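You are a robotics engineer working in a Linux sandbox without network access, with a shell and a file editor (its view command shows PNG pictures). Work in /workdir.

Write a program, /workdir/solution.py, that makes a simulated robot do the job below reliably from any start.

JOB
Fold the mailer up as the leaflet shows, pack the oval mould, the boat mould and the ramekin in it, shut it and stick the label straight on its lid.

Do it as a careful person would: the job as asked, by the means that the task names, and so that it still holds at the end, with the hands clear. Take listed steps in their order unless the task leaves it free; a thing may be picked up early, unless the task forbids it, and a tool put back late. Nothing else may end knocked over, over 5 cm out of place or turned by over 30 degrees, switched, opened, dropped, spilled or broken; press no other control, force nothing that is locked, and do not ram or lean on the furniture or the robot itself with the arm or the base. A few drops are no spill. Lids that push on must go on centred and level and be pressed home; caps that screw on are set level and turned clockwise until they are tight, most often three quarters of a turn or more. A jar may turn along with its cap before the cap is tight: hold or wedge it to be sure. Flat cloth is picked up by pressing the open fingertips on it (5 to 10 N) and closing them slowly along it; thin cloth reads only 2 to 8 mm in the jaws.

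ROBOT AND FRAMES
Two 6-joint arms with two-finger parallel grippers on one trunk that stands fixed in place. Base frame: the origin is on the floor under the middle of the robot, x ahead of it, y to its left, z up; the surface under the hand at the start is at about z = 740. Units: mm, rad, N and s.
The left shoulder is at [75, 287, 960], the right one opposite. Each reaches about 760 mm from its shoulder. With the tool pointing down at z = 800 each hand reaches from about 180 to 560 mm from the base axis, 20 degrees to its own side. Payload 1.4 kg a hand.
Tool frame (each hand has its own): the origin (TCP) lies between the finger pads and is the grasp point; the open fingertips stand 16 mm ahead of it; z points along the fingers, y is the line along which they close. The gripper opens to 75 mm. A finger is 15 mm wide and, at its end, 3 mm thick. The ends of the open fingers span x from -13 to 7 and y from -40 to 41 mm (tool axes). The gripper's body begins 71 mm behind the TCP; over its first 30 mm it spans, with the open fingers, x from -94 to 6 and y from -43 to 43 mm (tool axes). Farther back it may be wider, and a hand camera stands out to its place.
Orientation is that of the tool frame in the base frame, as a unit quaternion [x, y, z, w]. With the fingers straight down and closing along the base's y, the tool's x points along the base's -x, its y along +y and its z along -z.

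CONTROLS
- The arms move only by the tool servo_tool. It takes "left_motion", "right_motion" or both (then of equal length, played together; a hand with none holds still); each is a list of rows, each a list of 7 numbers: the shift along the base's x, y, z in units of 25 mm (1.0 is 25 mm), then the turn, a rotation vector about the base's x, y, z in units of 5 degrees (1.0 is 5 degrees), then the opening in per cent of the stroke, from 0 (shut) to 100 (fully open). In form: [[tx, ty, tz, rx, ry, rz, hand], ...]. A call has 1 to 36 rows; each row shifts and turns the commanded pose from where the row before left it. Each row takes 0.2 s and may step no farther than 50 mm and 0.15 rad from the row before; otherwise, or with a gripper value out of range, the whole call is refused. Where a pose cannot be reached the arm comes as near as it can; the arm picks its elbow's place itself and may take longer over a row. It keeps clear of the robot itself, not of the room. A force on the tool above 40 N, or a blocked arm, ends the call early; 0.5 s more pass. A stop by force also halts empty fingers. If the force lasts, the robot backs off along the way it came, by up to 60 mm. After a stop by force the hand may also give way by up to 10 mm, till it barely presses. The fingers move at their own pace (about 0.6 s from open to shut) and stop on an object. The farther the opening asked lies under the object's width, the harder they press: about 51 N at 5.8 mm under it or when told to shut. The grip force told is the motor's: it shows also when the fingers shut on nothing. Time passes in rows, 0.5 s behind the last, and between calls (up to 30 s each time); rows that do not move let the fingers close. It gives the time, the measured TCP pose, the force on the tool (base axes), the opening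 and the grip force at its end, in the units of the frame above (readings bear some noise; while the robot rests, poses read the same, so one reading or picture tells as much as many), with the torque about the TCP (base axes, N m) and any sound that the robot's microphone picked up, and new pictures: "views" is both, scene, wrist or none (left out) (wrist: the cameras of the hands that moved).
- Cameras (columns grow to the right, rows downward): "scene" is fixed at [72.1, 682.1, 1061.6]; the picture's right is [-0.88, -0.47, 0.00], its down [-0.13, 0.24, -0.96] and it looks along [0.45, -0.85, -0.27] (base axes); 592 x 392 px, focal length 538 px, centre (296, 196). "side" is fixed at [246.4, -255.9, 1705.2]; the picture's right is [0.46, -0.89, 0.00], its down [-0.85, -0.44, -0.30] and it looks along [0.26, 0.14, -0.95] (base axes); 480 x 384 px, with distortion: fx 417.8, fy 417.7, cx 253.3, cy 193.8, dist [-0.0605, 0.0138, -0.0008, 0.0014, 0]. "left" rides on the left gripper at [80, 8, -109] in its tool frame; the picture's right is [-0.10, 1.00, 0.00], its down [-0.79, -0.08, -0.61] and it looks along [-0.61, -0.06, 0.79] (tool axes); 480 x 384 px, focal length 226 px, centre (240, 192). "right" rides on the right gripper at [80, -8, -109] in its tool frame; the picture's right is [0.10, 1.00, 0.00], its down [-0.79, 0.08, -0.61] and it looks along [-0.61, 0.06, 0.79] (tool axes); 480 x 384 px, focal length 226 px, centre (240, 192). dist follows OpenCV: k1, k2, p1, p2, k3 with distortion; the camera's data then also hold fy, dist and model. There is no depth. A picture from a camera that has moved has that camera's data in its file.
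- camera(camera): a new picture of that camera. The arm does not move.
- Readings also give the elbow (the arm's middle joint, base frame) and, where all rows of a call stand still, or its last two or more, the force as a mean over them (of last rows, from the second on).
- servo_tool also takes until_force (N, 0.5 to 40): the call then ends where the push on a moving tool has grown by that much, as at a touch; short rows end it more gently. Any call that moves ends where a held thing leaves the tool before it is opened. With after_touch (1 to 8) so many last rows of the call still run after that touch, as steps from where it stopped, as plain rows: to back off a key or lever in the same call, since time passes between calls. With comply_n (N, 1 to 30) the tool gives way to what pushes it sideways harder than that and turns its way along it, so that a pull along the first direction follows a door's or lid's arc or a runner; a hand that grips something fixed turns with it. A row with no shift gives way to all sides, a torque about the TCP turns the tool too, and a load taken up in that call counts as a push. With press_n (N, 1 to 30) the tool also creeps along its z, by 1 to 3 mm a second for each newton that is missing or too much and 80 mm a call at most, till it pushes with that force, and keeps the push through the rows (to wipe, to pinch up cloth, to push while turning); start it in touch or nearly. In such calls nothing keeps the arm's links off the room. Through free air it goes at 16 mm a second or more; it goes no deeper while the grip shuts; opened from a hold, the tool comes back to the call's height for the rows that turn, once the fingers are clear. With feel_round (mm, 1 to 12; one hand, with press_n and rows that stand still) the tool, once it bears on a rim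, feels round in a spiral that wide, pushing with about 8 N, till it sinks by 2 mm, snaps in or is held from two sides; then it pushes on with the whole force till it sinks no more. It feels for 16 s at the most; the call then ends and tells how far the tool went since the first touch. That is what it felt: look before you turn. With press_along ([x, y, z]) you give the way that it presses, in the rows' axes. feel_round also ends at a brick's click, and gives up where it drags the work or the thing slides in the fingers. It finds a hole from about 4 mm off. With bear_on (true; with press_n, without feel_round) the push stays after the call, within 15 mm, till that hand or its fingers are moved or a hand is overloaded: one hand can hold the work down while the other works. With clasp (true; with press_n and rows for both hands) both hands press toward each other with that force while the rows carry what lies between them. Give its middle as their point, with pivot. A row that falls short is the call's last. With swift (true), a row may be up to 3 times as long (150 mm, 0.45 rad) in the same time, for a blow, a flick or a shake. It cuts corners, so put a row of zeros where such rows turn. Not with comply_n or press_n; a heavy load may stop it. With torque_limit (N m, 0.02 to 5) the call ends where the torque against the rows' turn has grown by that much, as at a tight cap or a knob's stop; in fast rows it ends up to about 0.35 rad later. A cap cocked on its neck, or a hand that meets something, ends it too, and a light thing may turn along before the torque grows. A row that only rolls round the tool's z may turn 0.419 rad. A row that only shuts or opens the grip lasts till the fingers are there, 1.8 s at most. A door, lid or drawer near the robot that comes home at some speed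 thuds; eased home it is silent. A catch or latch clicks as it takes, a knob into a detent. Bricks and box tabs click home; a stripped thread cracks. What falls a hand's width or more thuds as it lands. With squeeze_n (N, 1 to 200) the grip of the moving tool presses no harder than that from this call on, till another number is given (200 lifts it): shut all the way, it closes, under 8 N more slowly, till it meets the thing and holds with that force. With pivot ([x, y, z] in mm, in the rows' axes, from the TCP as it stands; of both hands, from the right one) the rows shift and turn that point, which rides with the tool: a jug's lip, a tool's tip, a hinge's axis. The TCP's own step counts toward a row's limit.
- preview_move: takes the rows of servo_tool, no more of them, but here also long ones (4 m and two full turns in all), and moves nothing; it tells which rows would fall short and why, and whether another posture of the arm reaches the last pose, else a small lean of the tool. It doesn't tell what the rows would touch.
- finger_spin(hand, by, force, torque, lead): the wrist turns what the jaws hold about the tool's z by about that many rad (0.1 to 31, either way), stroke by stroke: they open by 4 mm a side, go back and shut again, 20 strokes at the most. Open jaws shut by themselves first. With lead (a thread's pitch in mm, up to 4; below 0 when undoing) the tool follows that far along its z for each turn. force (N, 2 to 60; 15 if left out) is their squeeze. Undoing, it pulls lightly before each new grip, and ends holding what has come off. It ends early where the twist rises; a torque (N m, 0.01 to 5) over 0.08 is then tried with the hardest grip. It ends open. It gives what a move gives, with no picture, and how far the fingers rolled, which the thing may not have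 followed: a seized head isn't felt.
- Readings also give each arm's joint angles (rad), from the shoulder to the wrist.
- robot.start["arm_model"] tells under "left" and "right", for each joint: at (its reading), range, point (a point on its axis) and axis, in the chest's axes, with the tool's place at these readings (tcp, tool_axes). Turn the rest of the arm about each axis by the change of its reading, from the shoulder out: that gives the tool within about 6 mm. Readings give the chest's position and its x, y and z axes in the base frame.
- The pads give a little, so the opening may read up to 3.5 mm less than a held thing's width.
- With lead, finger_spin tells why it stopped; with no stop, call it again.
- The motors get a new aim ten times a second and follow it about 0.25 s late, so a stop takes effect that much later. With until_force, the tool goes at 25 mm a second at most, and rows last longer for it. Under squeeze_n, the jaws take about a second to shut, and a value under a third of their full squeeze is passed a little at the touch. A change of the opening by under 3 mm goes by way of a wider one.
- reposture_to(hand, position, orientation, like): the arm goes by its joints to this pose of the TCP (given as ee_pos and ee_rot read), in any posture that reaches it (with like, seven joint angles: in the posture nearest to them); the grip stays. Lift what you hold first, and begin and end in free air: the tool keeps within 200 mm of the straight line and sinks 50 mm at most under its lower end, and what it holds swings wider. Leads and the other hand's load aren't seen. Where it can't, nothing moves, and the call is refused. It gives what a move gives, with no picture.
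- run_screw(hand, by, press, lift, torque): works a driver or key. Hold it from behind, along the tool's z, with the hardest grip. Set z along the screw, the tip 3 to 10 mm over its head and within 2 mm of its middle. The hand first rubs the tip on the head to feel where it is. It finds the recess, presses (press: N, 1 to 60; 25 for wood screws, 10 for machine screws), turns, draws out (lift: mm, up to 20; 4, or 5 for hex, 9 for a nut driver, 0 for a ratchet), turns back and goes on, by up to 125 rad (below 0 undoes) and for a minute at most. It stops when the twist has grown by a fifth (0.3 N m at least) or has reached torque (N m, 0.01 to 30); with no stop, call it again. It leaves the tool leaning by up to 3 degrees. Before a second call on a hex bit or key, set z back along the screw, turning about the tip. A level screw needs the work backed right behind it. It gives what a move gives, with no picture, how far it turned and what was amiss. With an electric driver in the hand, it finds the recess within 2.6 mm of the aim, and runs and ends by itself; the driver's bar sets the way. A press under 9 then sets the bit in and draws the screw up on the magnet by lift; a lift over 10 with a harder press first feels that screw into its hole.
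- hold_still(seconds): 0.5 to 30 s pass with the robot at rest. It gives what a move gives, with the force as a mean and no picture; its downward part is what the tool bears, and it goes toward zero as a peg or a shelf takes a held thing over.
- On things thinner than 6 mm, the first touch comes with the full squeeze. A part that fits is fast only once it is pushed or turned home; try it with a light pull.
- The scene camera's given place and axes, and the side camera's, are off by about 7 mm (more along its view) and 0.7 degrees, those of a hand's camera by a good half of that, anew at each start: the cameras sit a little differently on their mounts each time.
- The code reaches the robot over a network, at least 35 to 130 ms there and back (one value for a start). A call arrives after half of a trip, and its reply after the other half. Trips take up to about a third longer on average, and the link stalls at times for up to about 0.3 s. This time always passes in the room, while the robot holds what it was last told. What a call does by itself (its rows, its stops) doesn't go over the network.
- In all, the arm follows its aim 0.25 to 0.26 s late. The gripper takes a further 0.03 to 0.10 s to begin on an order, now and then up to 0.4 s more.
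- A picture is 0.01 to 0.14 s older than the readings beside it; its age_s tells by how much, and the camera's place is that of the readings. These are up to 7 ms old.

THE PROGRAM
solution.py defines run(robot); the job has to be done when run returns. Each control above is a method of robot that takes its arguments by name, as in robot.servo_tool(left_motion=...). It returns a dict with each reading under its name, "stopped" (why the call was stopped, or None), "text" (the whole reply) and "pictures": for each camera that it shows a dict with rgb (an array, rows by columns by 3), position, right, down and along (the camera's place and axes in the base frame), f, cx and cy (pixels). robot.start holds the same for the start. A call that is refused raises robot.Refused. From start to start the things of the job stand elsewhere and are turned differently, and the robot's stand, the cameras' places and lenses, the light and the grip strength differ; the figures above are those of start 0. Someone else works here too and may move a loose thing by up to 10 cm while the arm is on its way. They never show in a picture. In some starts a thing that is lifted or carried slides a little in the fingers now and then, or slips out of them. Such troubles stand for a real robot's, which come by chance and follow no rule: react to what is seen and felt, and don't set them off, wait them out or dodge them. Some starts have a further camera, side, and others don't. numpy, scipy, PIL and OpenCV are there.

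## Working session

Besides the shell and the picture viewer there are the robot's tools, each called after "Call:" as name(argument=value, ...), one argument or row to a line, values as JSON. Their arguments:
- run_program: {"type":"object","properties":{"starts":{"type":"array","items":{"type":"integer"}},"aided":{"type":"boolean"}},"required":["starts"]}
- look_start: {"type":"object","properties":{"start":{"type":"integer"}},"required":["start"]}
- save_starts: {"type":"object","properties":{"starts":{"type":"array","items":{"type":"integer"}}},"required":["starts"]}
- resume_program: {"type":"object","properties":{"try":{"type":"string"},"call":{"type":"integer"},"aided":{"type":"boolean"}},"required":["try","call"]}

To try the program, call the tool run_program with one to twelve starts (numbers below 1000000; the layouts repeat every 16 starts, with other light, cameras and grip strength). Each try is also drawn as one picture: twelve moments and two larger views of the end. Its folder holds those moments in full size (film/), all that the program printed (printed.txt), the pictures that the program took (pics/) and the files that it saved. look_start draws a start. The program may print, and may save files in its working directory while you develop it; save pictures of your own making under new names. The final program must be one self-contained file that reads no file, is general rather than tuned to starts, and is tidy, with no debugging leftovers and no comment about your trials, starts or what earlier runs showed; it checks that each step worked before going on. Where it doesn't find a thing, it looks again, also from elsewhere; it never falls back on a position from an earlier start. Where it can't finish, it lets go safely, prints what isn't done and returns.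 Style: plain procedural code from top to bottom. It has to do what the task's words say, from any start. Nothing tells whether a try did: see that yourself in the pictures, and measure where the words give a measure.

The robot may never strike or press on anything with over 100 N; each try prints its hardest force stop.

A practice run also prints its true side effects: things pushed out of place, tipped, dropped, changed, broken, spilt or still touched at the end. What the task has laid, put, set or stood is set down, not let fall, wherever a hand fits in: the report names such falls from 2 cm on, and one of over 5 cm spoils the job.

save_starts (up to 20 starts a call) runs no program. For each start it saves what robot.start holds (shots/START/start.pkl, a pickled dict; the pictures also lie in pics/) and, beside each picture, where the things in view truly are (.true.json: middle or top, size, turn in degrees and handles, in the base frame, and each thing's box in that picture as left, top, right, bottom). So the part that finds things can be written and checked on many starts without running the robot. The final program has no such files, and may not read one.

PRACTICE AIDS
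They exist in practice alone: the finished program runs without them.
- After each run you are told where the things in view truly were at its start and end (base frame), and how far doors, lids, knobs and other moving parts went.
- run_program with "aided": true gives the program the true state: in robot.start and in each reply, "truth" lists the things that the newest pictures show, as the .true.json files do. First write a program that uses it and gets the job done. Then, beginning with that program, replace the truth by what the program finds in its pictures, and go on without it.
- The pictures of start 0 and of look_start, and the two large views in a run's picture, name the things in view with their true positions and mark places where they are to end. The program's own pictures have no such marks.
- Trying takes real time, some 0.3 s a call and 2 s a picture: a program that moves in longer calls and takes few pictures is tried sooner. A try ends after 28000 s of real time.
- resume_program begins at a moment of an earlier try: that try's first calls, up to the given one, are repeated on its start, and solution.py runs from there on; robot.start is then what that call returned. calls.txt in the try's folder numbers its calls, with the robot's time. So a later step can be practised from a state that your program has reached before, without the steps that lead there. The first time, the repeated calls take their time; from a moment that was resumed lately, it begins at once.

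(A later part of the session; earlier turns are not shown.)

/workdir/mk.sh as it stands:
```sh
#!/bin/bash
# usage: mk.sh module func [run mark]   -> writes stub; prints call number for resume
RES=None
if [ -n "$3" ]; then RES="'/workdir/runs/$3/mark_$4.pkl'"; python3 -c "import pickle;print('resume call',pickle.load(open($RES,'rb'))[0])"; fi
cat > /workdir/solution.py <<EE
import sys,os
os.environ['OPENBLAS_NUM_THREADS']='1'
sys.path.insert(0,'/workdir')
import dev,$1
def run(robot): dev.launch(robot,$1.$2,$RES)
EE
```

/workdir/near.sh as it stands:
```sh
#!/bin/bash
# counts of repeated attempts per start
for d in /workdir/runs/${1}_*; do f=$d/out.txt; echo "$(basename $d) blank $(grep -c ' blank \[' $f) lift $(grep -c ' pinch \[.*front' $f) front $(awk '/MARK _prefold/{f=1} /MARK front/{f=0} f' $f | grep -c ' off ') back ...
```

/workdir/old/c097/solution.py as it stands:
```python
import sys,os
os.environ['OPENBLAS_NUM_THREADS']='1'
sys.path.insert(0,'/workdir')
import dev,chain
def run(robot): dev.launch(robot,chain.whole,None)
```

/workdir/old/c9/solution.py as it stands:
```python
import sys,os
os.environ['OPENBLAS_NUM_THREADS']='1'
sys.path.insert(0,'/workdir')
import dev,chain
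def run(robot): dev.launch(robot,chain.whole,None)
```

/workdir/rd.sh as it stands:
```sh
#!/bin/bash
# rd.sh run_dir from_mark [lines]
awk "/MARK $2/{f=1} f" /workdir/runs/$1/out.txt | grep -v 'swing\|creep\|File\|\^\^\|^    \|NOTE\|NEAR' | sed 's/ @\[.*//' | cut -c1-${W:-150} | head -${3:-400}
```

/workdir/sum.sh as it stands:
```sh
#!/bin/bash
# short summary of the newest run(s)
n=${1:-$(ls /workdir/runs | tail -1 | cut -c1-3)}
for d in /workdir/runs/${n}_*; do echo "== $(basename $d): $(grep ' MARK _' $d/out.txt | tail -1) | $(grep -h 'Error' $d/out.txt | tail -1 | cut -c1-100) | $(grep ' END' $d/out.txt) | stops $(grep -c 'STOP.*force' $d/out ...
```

View /workdir/runs/105_start63/film.png

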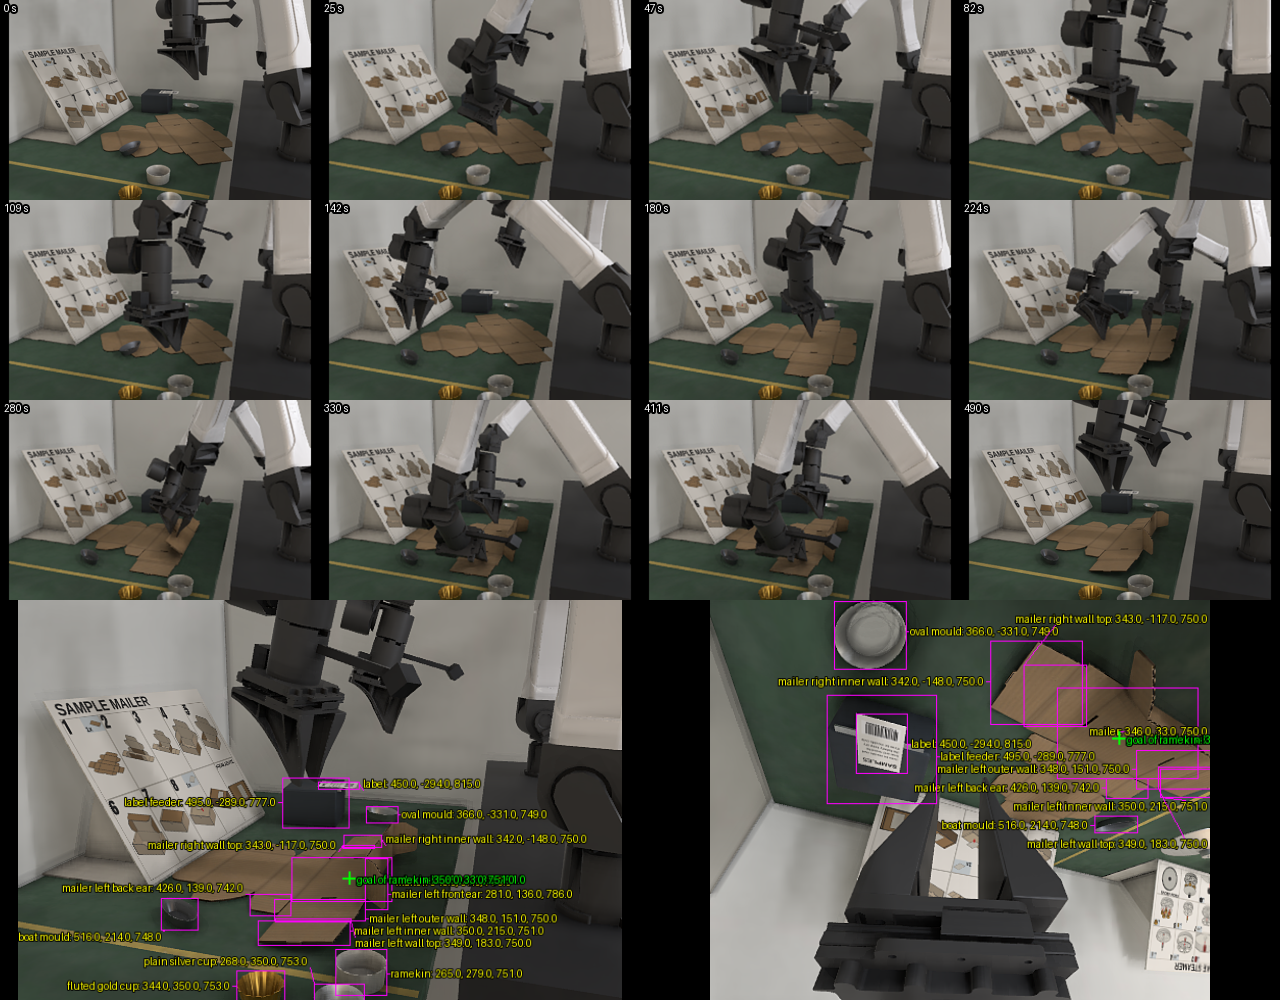

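```bash
cd /workdir && cp final.py fallback1.py && ./mk.sh job run && cat dev.py | head -70
```

```text
import sys,pickle,os,builtins,time,traceback
import numpy as np, devlog, core
np.set_printoptions(precision=1,suppress=True,linewidth=200)
R=[None]; SEEN={}
def short(n): return n[7:].replace('left ','L').replace('right ','R').replace('front ear','fear').replace('back ear','bear').replace(' wall','').replace('wall ','').replace('lid wing','wing').replace('tuck ','')
def truth():
    t=R[0].last.get('truth') or []
    return ' '.join(f"{short(a['name'])}={a['now']:.0f}" for a in sorted(t,key=lambda a:short(a['name'])) if 'now' in a and abs(SEEN.get(a['name'],0)-a['now'])>1.5 and not SEEN.update({a['name']:a['now']}))+' '+' '.join(f"@{a['centre']} {a['yaw']+90:.0f} t{a['tilt']}" for a in t if a['name']=='mailer')
def P(*a): print(*a,truth())
def mark(name):
    pickle.dump((R[0].n,core.S),open(f'mark_{name}.pkl','wb')); print('MARK',name)
def launch(robot,fn,resume=None):
    robot=devlog.Proxy(robot); R[0]=robot; f=open('out.txt','w'); t0=time.time()
    builtins.print=lambda *a,**k:(f.write(' '.join(map(str,(robot.n,)+a))+'\n'),f.flush())
    for m in list(sys.modules.values()):
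        if getattr(m,'__file__','') and str(m.__file__).startswith('/workdir/') and hasattr(m,'mark'): m.mark=mark; m.note=P
    watch()
    if resume:
        robot.n,s=pickle.load(open(resume,'rb')); core.S.update(s)
    else: core.begin(robot.start)
    try: fn(robot)
    except Exception: print(traceback.format_exc())
    mark('end'); print('END real',round(time.time()-t0),'cpu',round(time.process_time()),'sim',robot.last.get('time_s'))
def watch():
    import room
    play=core.play
    def watched(robot,tracks,*a,**k):
        if 'first' in core.S:
            for h,t in tracks.items():
                q=core.joints(h); least={}
                for T,w,F in t[::2]+t[-1:]:
                    q=core.ik(h,T,q)[0]
                    for n,g in room.room_gap(h,q,w,6,True).items(): least[n]=min(least.get(n,99),g)
                near={n:g for n,g in least.items() if g<6 and n not in('box','lid','table')}
                if near: print('NEAR',h,near)
        return play(robot,tracks,*a,**k)
    for m in list(sys.modules.values()):
        if str(getattr(m,'__file__','')).startswith('/workdir/') and getattr(m,'play',None) is play: m.play=watched
```

Call:
run_program(
  starts=[56,61,63,65,67],
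  aided=true,
)

```text
start 56: the program ran to its end; ended at 1240 s after 692 calls; force stops 0; side effects: none; picture: runs/106_start56/film.png
truly, at the start (base frame, mm): mailer middle [275.0, -117.0, 741.0], turned -90.0 degrees; oval mould middle [281.0, -426.0, 749.0], turned -66.0 degrees; mailer inside top [279.0, -117.0, 743.0], turned -90.0 degrees; boat mould middle [511.0, 170.0, 748.0], turned 128.0 degrees; ramekin middle [419.0, 116.0, 751.0], turned -2.0 degrees; label middle [448.0, -364.0, 815.0], turned -71.0 degrees; mailer left outer wall middle [275.0, 1.0, 741.0], turned to -0.0 degrees (shut 90.0, open 0.0); mailer right wall top middle [276.0, -267.0, 741.0], turned to -0.0 degrees (shut 90.0, open 0.0); mailer right outer wall middle [276.0, -234.0, 741.0], turned to -0.0 degrees (shut 90.0, open 0.0); mailer left wall top middle [275.0, 33.0, 741.0], turned to -0.0 degrees (shut 90.0, open 0.0); mailer right inner wall middle [276.0, -298.0, 741.0], turned to -0.0 degrees (shut 90.0, open 0.0); mailer right back ear middle [355.0, -224.0, 741.0], turned to 0.0 degrees (shut 90.0, open 0.0); mailer left inner wall middle [275.0, 65.0, 741.0], turned to -0.0 degrees (shut 90.0, open 0.0); mailer left front ear middle [196.0, -10.0, 741.0], turned to -0.0 degrees (shut 90.0, open 0.0); mailer left back ear middle [354.0, -9.0, 741.0], turned to 0.0 degrees (shut 90.0, open 0.0); mailer right front ear middle [197.0, -225.0, 741.0], turned to -0.0 degrees (shut 90.0, open 0.0)
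truly, at the end (base frame, mm): mailer middle [383.0, -41.0, 741.0], turned -92.0 degrees; oval mould middle [377.0, 6.0, 752.0], turned -85.0 degrees; mailer inside top [387.0, -41.0, 743.0], turned -92.0 degrees; boat mould middle [377.0, -87.0, 751.0], turned 74.0 degrees; label middle [380.0, -61.0, 799.0], turned -93.0 degrees; mailer right wall top middle [380.0, -126.0, 800.0], turned to 84.2 degrees (shut 90.0, open 0.0); mailer right front ear middle [349.0, -125.0, 771.0], turned to 89.4 degrees (shut 90.0, open 0.0); mailer right outer wall middle [380.0, -130.0, 771.0], turned to 89.5 degrees (shut 90.0, open 0.0); mailer right lid wing middle [382.0, -117.0, 776.0], turned to 92.0 degrees (shut 90.0, open 0.0); mailer right inner wall middle [381.0, -123.0, 772.0], turned to 95.0 degrees (shut 90.0, open 0.0); fluted gold cup middle [344.0, 300.0, 753.0], turned -128.0 degrees; plain silver cup middle [268.0, 300.0, 753.0], turned -128.0 degrees; mailer lid middle [383.0, -41.0, 797.0], turned to 91.3 degrees (shut 90.0, open 0.0); fluted gold cup middle [344.0, 375.0, 753.0], turned -141.0 degrees; mailer left wall top middle [386.0, 44.0, 799.0], turned to 94.3 degrees (shut 90.0, open 0.0); plain silver cup middle [268.0, 375.0, 753.0], turned -141.0 degrees
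truly, parts that move: mailer left outer wall turns from 90 (shut) to 0 (open) degrees: -0 at the start, -0.2 to 90.5 on the way, 89.5 at the end; mailer right wall top turns from 90 (shut) to 0 (open) degrees: -0 at the start, -0 to 98.9 on the way, 84.2 at the end; mailer right outer wall turns from 90 (shut) to 0 (open) degrees: -0 at the start, -0 to 90.4 on the way, 89.5 at the end; mailer left wall top turns from 90 (shut) to 0 (open) degrees: -0 at the start, -0 to 99.1 on the way, 94.3 at the end; mailer right inner wall turns from 90 (shut) to 0 (open) degrees: -0 at the start, -0.1 to 108.7 on the way, 95 at the end; mailer right back ear turns from 90 (shut) to 0 (open) degrees: 0 at the start, -78.4 to 172 on the way, 89.5 at the end; mailer left inner wall turns from 90 (shut) to 0 (open) degrees: -0 at the start, -0.1 to 110.4 on the way, 85 at the end; mailer left front ear turns from 90 (shut) to 0 (open) degrees: -0 at the start, -74.9 to 165.7 on the way, 89.4 at the end

start 61: the program ran to its end; ended at 1322 s after 708 calls; force stops 0; side effects: none; picture: runs/106_start61/film.png
truly, at the start (base frame, mm): mailer middle [347.0, 46.0, 741.0], turned -83.0 degrees; oval mould middle [323.0, -254.0, 749.0], turned 2.0 degrees; mailer inside top [351.0, 47.0, 743.0], turned -83.0 degrees; boat mould middle [601.0, 220.0, 748.0], turned -169.0 degrees; ramekin middle [408.0, 311.0, 751.0], turned -78.0 degrees; label middle [470.0, -311.0, 815.0], turned -69.0 degrees; mailer right front ear middle [282.0, -70.0, 741.0], turned to -0.0 degrees (shut 90.0, open 0.0); mailer right outer wall middle [362.0, -70.0, 741.0], turned to -0.0 degrees (shut 90.0, open 0.0); mailer right wall top middle [366.0, -102.0, 741.0],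 turned to -0.0 degrees (shut 90.0, open 0.0); mailer right inner wall middle [370.0, -133.0, 741.0], turned to -0.0 degrees (shut 90.0, open 0.0); mailer left outer wall middle [332.0, 163.0, 741.0], turned to -0.0 degrees (shut 90.0, open 0.0); mailer right back ear middle [439.0, -50.0, 741.0], turned to 0.0 degrees (shut 90.0, open 0.0); mailer front wall middle [267.0, 36.0, 741.0], turned to 0.0 degrees (shut 90.0, open 0.0); mailer left front ear middle [254.0, 143.0, 741.0], turned to -0.0 degrees (shut 90.0, open 0.0); mailer left wall top middle [327.0, 195.0, 741.0], turned to -0.0 degrees (shut 90.0, open 0.0); mailer left back ear middle [411.0, 163.0, 741.0], turned to 0.0 degrees (shut 90.0, open 0.0)
truly, at the end (base frame, mm): mailer middle [400.0, 17.0, 741.0], turned -89.0 degrees; oval mould middle [399.0, 54.0, 752.0], turned -76.0 degrees; boat mould middle [400.0, -32.0, 751.0], turned -113.0 degrees; ramekin middle [420.0, 6.0, 754.0], turned -165.0 degrees; label middle [396.0, -5.0, 799.0], turned -88.0 degrees; mailer left wall top middle [399.0, 102.0, 799.0], turned to 94.4 degrees (shut 90.0, open 0.0); mailer left front ear middle [368.0, 101.0, 771.0], turned to 89.4 degrees (shut 90.0, open 0.0); mailer left outer wall middle [399.0, 105.0, 771.0], turned to 89.5 degrees (shut 90.0, open 0.0); mailer left lid wing middle [400.0, 92.0, 776.0], turned to 93.5 degrees (shut 90.0, open 0.0); mailer left inner wall middle [399.0, 98.0, 771.0], turned to 84.9 degrees (shut 90.0, open 0.0); mailer left back ear middle [428.0, 102.0, 769.0], turned to 89.5 degrees (shut 90.0, open 0.0); mailer right wall top middle [401.0, -69.0, 800.0], turned to 86.9 degrees (shut 90.0, open 0.0); mailer right front ear middle [369.0, -69.0, 771.0], turned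 to 89.4 degrees (shut 90.0, open 0.0); mailer right outer wall middle [401.0, -72.0, 771.0], turned to 89.5 degrees (shut 90.0, open 0.0); mailer right inner wall middle [401.0, -65.0, 772.0], turned to 92.4 degrees (shut 90.0, open 0.0); mailer right lid wing middle [402.0, -60.0, 776.0], turned to 91.9 degrees (shut 90.0, open 0.0)
truly, parts that move: mailer right front ear turns from 90 (shut) to 0 (open) degrees: -0 at the start, -78.8 to 165.6 on the way, 89.4 at the end; mailer right outer wall turns from 90 (shut) to 0 (open) degrees: -0 at the start, -0 to 90 on the way, 89.5 at the end; mailer right wall top turns from 90 (shut) to 0 (open) degrees: -0 at the start, -0 to 98.7 on the way, 86.9 at the end; mailer right inner wall turns from 90 (shut) to 0 (open) degrees: -0 at the start, -0.1 to 104.7 on the way, 92.4 at the end; mailer left outer wall turns from 90 (shut) to 0 (open) degrees: -0 at the start, -0.2 to 90.5 on the way, 89.5 at the end; mailer right back ear turns from 90 (shut) to 0 (open) degrees: 0 at the start, -67.4 to 172 on the way, 89.5 at the end; mailer front wall turns from 90 (shut) to 0 (open) degrees: 0 at the start, -0.1 to 161.6 on the way, 84.9 at the end; mailer left front ear turns from 90 (shut) to 0 (open) degrees: -0 at the start, -78.8 to 164.9 on the way, 89.4 at the end

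start 63: the program ran to its end; ended at 484 s after 244 calls; force stops 0; side effects: none; picture: runs/106_start63/film.png
truly, at the start (base frame, mm): mailer middle [325.0, -41.0, 741.0], turned -57.0 degrees; oval mould middle [366.0, -331.0, 749.0], turned 49.0 degrees; mailer inside top [329.0, -39.0, 743.0], turned -57.0 degrees; boat mould middle [436.0, 140.0, 751.0], turned -15.0 degrees; ramekin middle [321.0, 251.0, 751.0], turned 89.0 degrees; label middle [450.0, -294.0, 815.0], turned -83.0 degrees; mailer left outer wall middle [261.0, 57.0, 741.0], turned to 0.0 degrees (shut 90.0, open 0.0); mailer left wall top middle [243.0, 84.0, 741.0], turned to 0.0 degrees (shut 90.0, open 0.0); mailer left inner wall middle [226.0, 111.0, 741.0], turned to 0.0 degrees (shut 90.0, open 0.0); mailer left back ear middle [333.0, 92.0, 741.0], turned to 0.0 degrees (shut 90.0, open 0.0); mailer left front ear middle [200.0, 6.0, 741.0], turned to -0.0 degrees (shut 90.0, open 0.0); mailer back wall middle [393.0, 4.0, 741.0], turned to -0.0 degrees (shut 90.0, open 0.0); mailer front wall middle [258.0, -85.0, 741.0], turned to -0.0 degrees (shut 90.0, open 0.0); mailer left lid wing middle [405.0, 129.0, 741.0], turned to -0.0 degrees (shut 90.0, open 0.0); mailer right front ear middle [318.0, -174.0, 742.0], turned to -0.0 degrees (shut 90.0, open 0.0); mailer lid middle [459.0, 47.0, 741.0], turned to -0.0 degrees (shut 90.0, open 0.0)
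truly, at the end (base frame, mm): mailer middle [345.0, 34.0, 750.0], turned -91.0 degrees; oval mould middle [366.0, -331.0, 749.0], turned 49.0 degrees; mailer inside top [349.0, 34.0, 751.0], turned -91.0 degrees; boat mould middle [514.0, 214.0, 748.0], turned 28.0 degrees; ramekin middle [263.0, 279.0, 751.0], turned 180.0 degrees; label middle [450.0, -294.0, 815.0], turned -83.0 degrees; mailer left front ear middle [281.0, 137.0, 785.0], turned to -43.7 degrees (shut 90.0, open 0.0); mailer left inner wall middle [350.0, 216.0, 750.0], turned to -0.1 degrees (shut 90.0, open 0.0); mailer left wall top middle [349.0, 184.0, 750.0], turned to 1.2 degrees (shut 90.0, open 0.0); mailer right inner wall middle [341.0, -147.0, 750.0], turned to -0.0 degrees (shut 90.0, open 0.0); mailer left outer wall middle [348.0, 152.0, 750.0], turned to -0.0 degrees (shut 90.0, open 0.0); mailer right wall top middle [341.0, -115.0, 750.0], turned to 0.3 degrees (shut 90.0, open 0.0); fluted gold cup middle [344.0, 350.0, 753.0], turned -128.0 degrees; mailer right front ear middle [276.0, -65.0, 785.0], turned to -43.7 degrees (shut 90.0, open 0.0); label feeder middle [495.0, -289.0, 777.0], turned -83.0 degrees; mailer left back ear middle [426.0, 140.0, 742.0], turned to 0.1 degrees (shut 90.0, open 0.0)
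truly, parts that move: mailer left outer wall turns from 90 (shut) to 0 (open) degrees: 0 at the start, -0.2 to 1 on the way, -0 at the end; mailer left wall top turns from 90 (shut) to 0 (open) degrees: 0 at the start, 0 to 1.5 on the way, 1.2 at the end; mailer left inner wall turns from 90 (shut) to 0 (open) degrees: 0 at the start, -0.1 to 0 on the way, -0.1 at the end; mailer left back ear turns from 90 (shut) to 0 (open) degrees: 0 at the start, 0 to 0.2 on the way, 0.1 at the end; mailer left front ear turns from 90 (shut) to 0 (open) degrees: -0 at the start, -78.8 to 0.2 on the way, -43.7 at the end; mailer back wall turns from 90 (shut) to 0 (open) degrees: -0 at the start, -0 to 63.1 on the way, 3 at the end; mailer front wall turns from 90 (shut) to 0 (open) degrees: -0 at the start, -0 to 161.5 on the way, 80.9 at the end; mailer left lid wing turns from 90 (shut) to 0 (open) degrees: -0 at the start, -0 to 0.4 on the way, 0.4 at the end

start 65: the program ran to its end; ended at 1322 s after 703 calls; force stops 0; side effects: none; picture: runs/106_start65/film.png
truly, at the start (base frame, mm): mailer middle [446.0, -3.0, 741.0], turned -92.0 degrees; oval mould middle [504.0, -376.0, 749.0], turned -16.0 degrees; mailer inside top [450.0, -3.0, 743.0], turned -92.0 degrees; boat mould middle [445.0, 265.0, 748.0], turned 95.0 degrees; ramekin middle [641.0, 185.0, 751.0], turned 122.0 degrees; label middle [591.0, -348.0, 815.0], turned -102.0 degrees; mailer right front ear middle [364.0, -108.0, 741.0], turned to -0.0 degrees (shut 90.0, open 0.0); mailer left front ear middle [371.0, 107.0, 741.0], turned to -0.0 degrees (shut 90.0, open 0.0); mailer front wall middle [366.0, 0.0, 741.0], turned to 0.0 degrees (shut 90.0, open 0.0);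 mailer right wall top middle [442.0, -153.0, 741.0], turned to -0.0 degrees (shut 90.0, open 0.0); mailer right inner wall middle [441.0, -184.0, 741.0], turned to -0.0 degrees (shut 90.0, open 0.0); mailer right outer wall middle [443.0, -120.0, 741.0], turned to -0.0 degrees (shut 90.0, open 0.0); mailer left outer wall middle [450.0, 115.0, 741.0], turned to -0.0 degrees (shut 90.0, open 0.0); mailer left wall top middle [451.0, 147.0, 741.0], turned to -0.0 degrees (shut 90.0, open 0.0); mailer left inner wall middle [452.0, 178.0, 741.0], turned to -0.0 degrees (shut 90.0, open 0.0); mailer right back ear middle [522.0, -113.0, 741.0], turned to 0.0 degrees (shut 90.0, open 0.0)
truly, at the end (base frame, mm): mailer middle [406.0, -1.0, 741.0], turned -89.0 degrees; oval mould middle [405.0, 46.0, 752.0], turned 95.0 degrees; mailer inside top [410.0, -1.0, 743.0], turned -89.0 degrees; boat mould middle [400.0, -46.0, 751.0], turned 75.0 degrees; ramekin middle [423.0, -7.0, 754.0], turned 16.0 degrees; label middle [403.0, -25.0, 799.0], turned -89.0 degrees; mailer right wall top middle [407.0, -86.0, 800.0], turned to 83.2 degrees (shut 90.0, open 0.0); mailer right front ear middle [376.0, -86.0, 771.0], turned to 89.4 degrees (shut 90.0, open 0.0); mailer right outer wall middle [407.0, -89.0, 771.0], turned to 89.5 degrees (shut 90.0, open 0.0); mailer right inner wall middle [407.0, -82.0, 772.0], turned to 96.1 degrees (shut 90.0, open 0.0); mailer right lid wing middle [408.0, -77.0, 776.0], turned to 93.0 degrees (shut 90.0, open 0.0); mailer right back ear middle [435.0, -86.0, 769.0], turned to 89.5 degrees (shut 90.0, open 0.0); mailer left wall top middle [405.0, 84.0, 799.0], turned to 94.5 degrees (shut 90.0, open 0.0); plain silver cup middle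 [418.0, 350.0, 753.0], turned -128.0 degrees; mailer left front ear middle [373.0, 84.0, 771.0], turned to 89.4 degrees (shut 90.0, open 0.0); mailer left outer wall middle [404.0, 88.0, 771.0], turned to 89.5 degrees (shut 90.0, open 0.0)
truly, parts that move: mailer right front ear turns from 90 (shut) to 0 (open) degrees: -0 at the start, -78.7 to 164.4 on the way, 89.4 at the end; mailer left front ear turns from 90 (shut) to 0 (open) degrees: -0 at the start, -78.7 to 165.1 on the way, 89.4 at the end; mailer front wall turns from 90 (shut) to 0 (open) degrees: 0 at the start, 0 to 161.3 on the way, 85.7 at the end; mailer right wall top turns from 90 (shut) to 0 (open) degrees: -0 at the start, -0 to 99 on the way, 83.2 at the end; mailer right inner wall turns from 90 (shut) to 0 (open) degrees: -0 at the start, -0.1 to 108.6 on the way, 96.1 at the end; mailer right outer wall turns from 90 (shut) to 0 (open) degrees: -0 at the start, -0 to 90.3 on the way, 89.5 at the end; mailer left outer wall turns from 90 (shut) to 0 (open) degrees: -0 at the start, -0.2 to 90.5 on the way, 89.5 at the end; mailer left wall top turns from 90 (shut) to 0 (open) degrees: -0 at the start, -0 to 98.5 on the way, 94.5 at the end

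start 67: the program ran to its end; ended at 1320 s after 711 calls; force stops 0; side effects: none; picture: runs/106_start67/film.png
truly, at the start (base frame, mm): mailer middle [403.0, -59.0, 741.0], turned -123.0 degrees; oval mould middle [344.0, -502.0, 749.0], turned 21.0 degrees; mailer inside top [406.0, -61.0, 743.0], turned -123.0 degrees; boat mould middle [375.0, 156.0, 748.0], turned -144.0 degrees; ramekin middle [597.0, 60.0, 751.0], turned 32.0 degrees; label middle [504.0, -471.0, 815.0], turned -82.0 degrees; plain silver cup middle [318.0, 400.0, 753.0], turned -154.0 degrees; plain silver cup middle [318.0, 325.0, 753.0], turned -141.0 degrees; plain silver cup middle [318.0, 475.0, 753.0], turned -167.0 degrees; fluted gold cup middle [394.0, 400.0, 753.0], turned -154.0 degrees; fluted gold cup middle [394.0, 325.0, 753.0], turned -141.0 degrees; fluted gold cup middle [394.0, 475.0, 753.0], turned -167.0 degrees; mailer right inner wall middle [304.0, -210.0, 741.0], turned to -0.0 degrees (shut 90.0, open 0.0); plain silver cup middle [318.0, 250.0, 753.0], turned -128.0 degrees; mailer right wall top middle [321.0, -184.0, 741.0], turned to -0.0 degrees (shut 90.0, open 0.0); mailer right outer wall middle [339.0, -157.0, 741.0], turned to -0.0 degrees (shut 90.0, open 0.0)
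truly, at the end (base frame, mm): mailer middle [397.0, -50.0, 741.0], turned -92.0 degrees; oval mould middle [391.0, -3.0, 752.0], turned 91.0 degrees; mailer inside top [401.0, -50.0, 743.0], turned -92.0 degrees; boat mould middle [389.0, -97.0, 751.0], turned -103.0 degrees; ramekin middle [409.0, -58.0, 754.0], turned -151.0 degrees; label middle [392.0, -70.0, 799.0], turned -93.0 degrees; mailer right wall top middle [393.0, -135.0, 800.0], turned to 88.3 degrees (shut 90.0, open 0.0); mailer right front ear middle [362.0, -134.0, 771.0], turned to 89.4 degrees (shut 90.0, open 0.0); plain silver cup middle [318.0, 250.0, 753.0], turned -128.0 degrees; mailer right outer wall middle [393.0, -138.0, 771.0], turned to 89.5 degrees (shut 90.0, open 0.0); mailer right lid wing middle [395.0, -126.0, 776.0], turned to 93.0 degrees (shut 90.0, open 0.0); mailer right inner wall middle [393.0, -131.0, 772.0], turned to 91.0 degrees (shut 90.0, open 0.0); fluted gold cup middle [394.0, 250.0, 753.0], turned -128.0 degrees; mailer right back ear middle [422.0, -136.0, 769.0], turned to 89.5 degrees (shut 90.0, open 0.0); plain silver cup middle [318.0, 325.0, 753.0], turned -141.0 degrees; fluted gold cup middle [394.0, 325.0, 753.0], turned -141.0 degrees
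truly, parts that move: mailer right inner wall turns from 90 (shut) to 0 (open) degrees: -0 at the start, -0.1 to 109 on the way, 91 at the end; mailer right wall top turns from 90 (shut) to 0 (open) degrees: -0 at the start, -0 to 98.7 on the way, 88.3 at the end; mailer right outer wall turns from 90 (shut) to 0 (open) degrees: -0 at the start, -0 to 90.3 on the way, 89.5 at the end; mailer right front ear turns from 90 (shut) to 0 (open) degrees: -0 at the start, -74.5 to 164.7 on the way, 89.4 at the end; mailer right back ear turns from 90 (shut) to 0 (open) degrees: 0 at the start, -71.2 to 172 on the way, 89.5 at the end; mailer left front ear turns from 90 (shut) to 0 (open) degrees: -0 at the start, -74.5 to 164.9 on the way, 89.4 at the end; mailer front wall turns from 90 (shut) to 0 (open) degrees: 0 at the start, 0 to 160.3 on the way, 84.7 at the end; mailer right lid wing turns from 90 (shut) to 0 (open) degrees: 0 at the start, -0.4 to 172 on the way, 93 at the end
```

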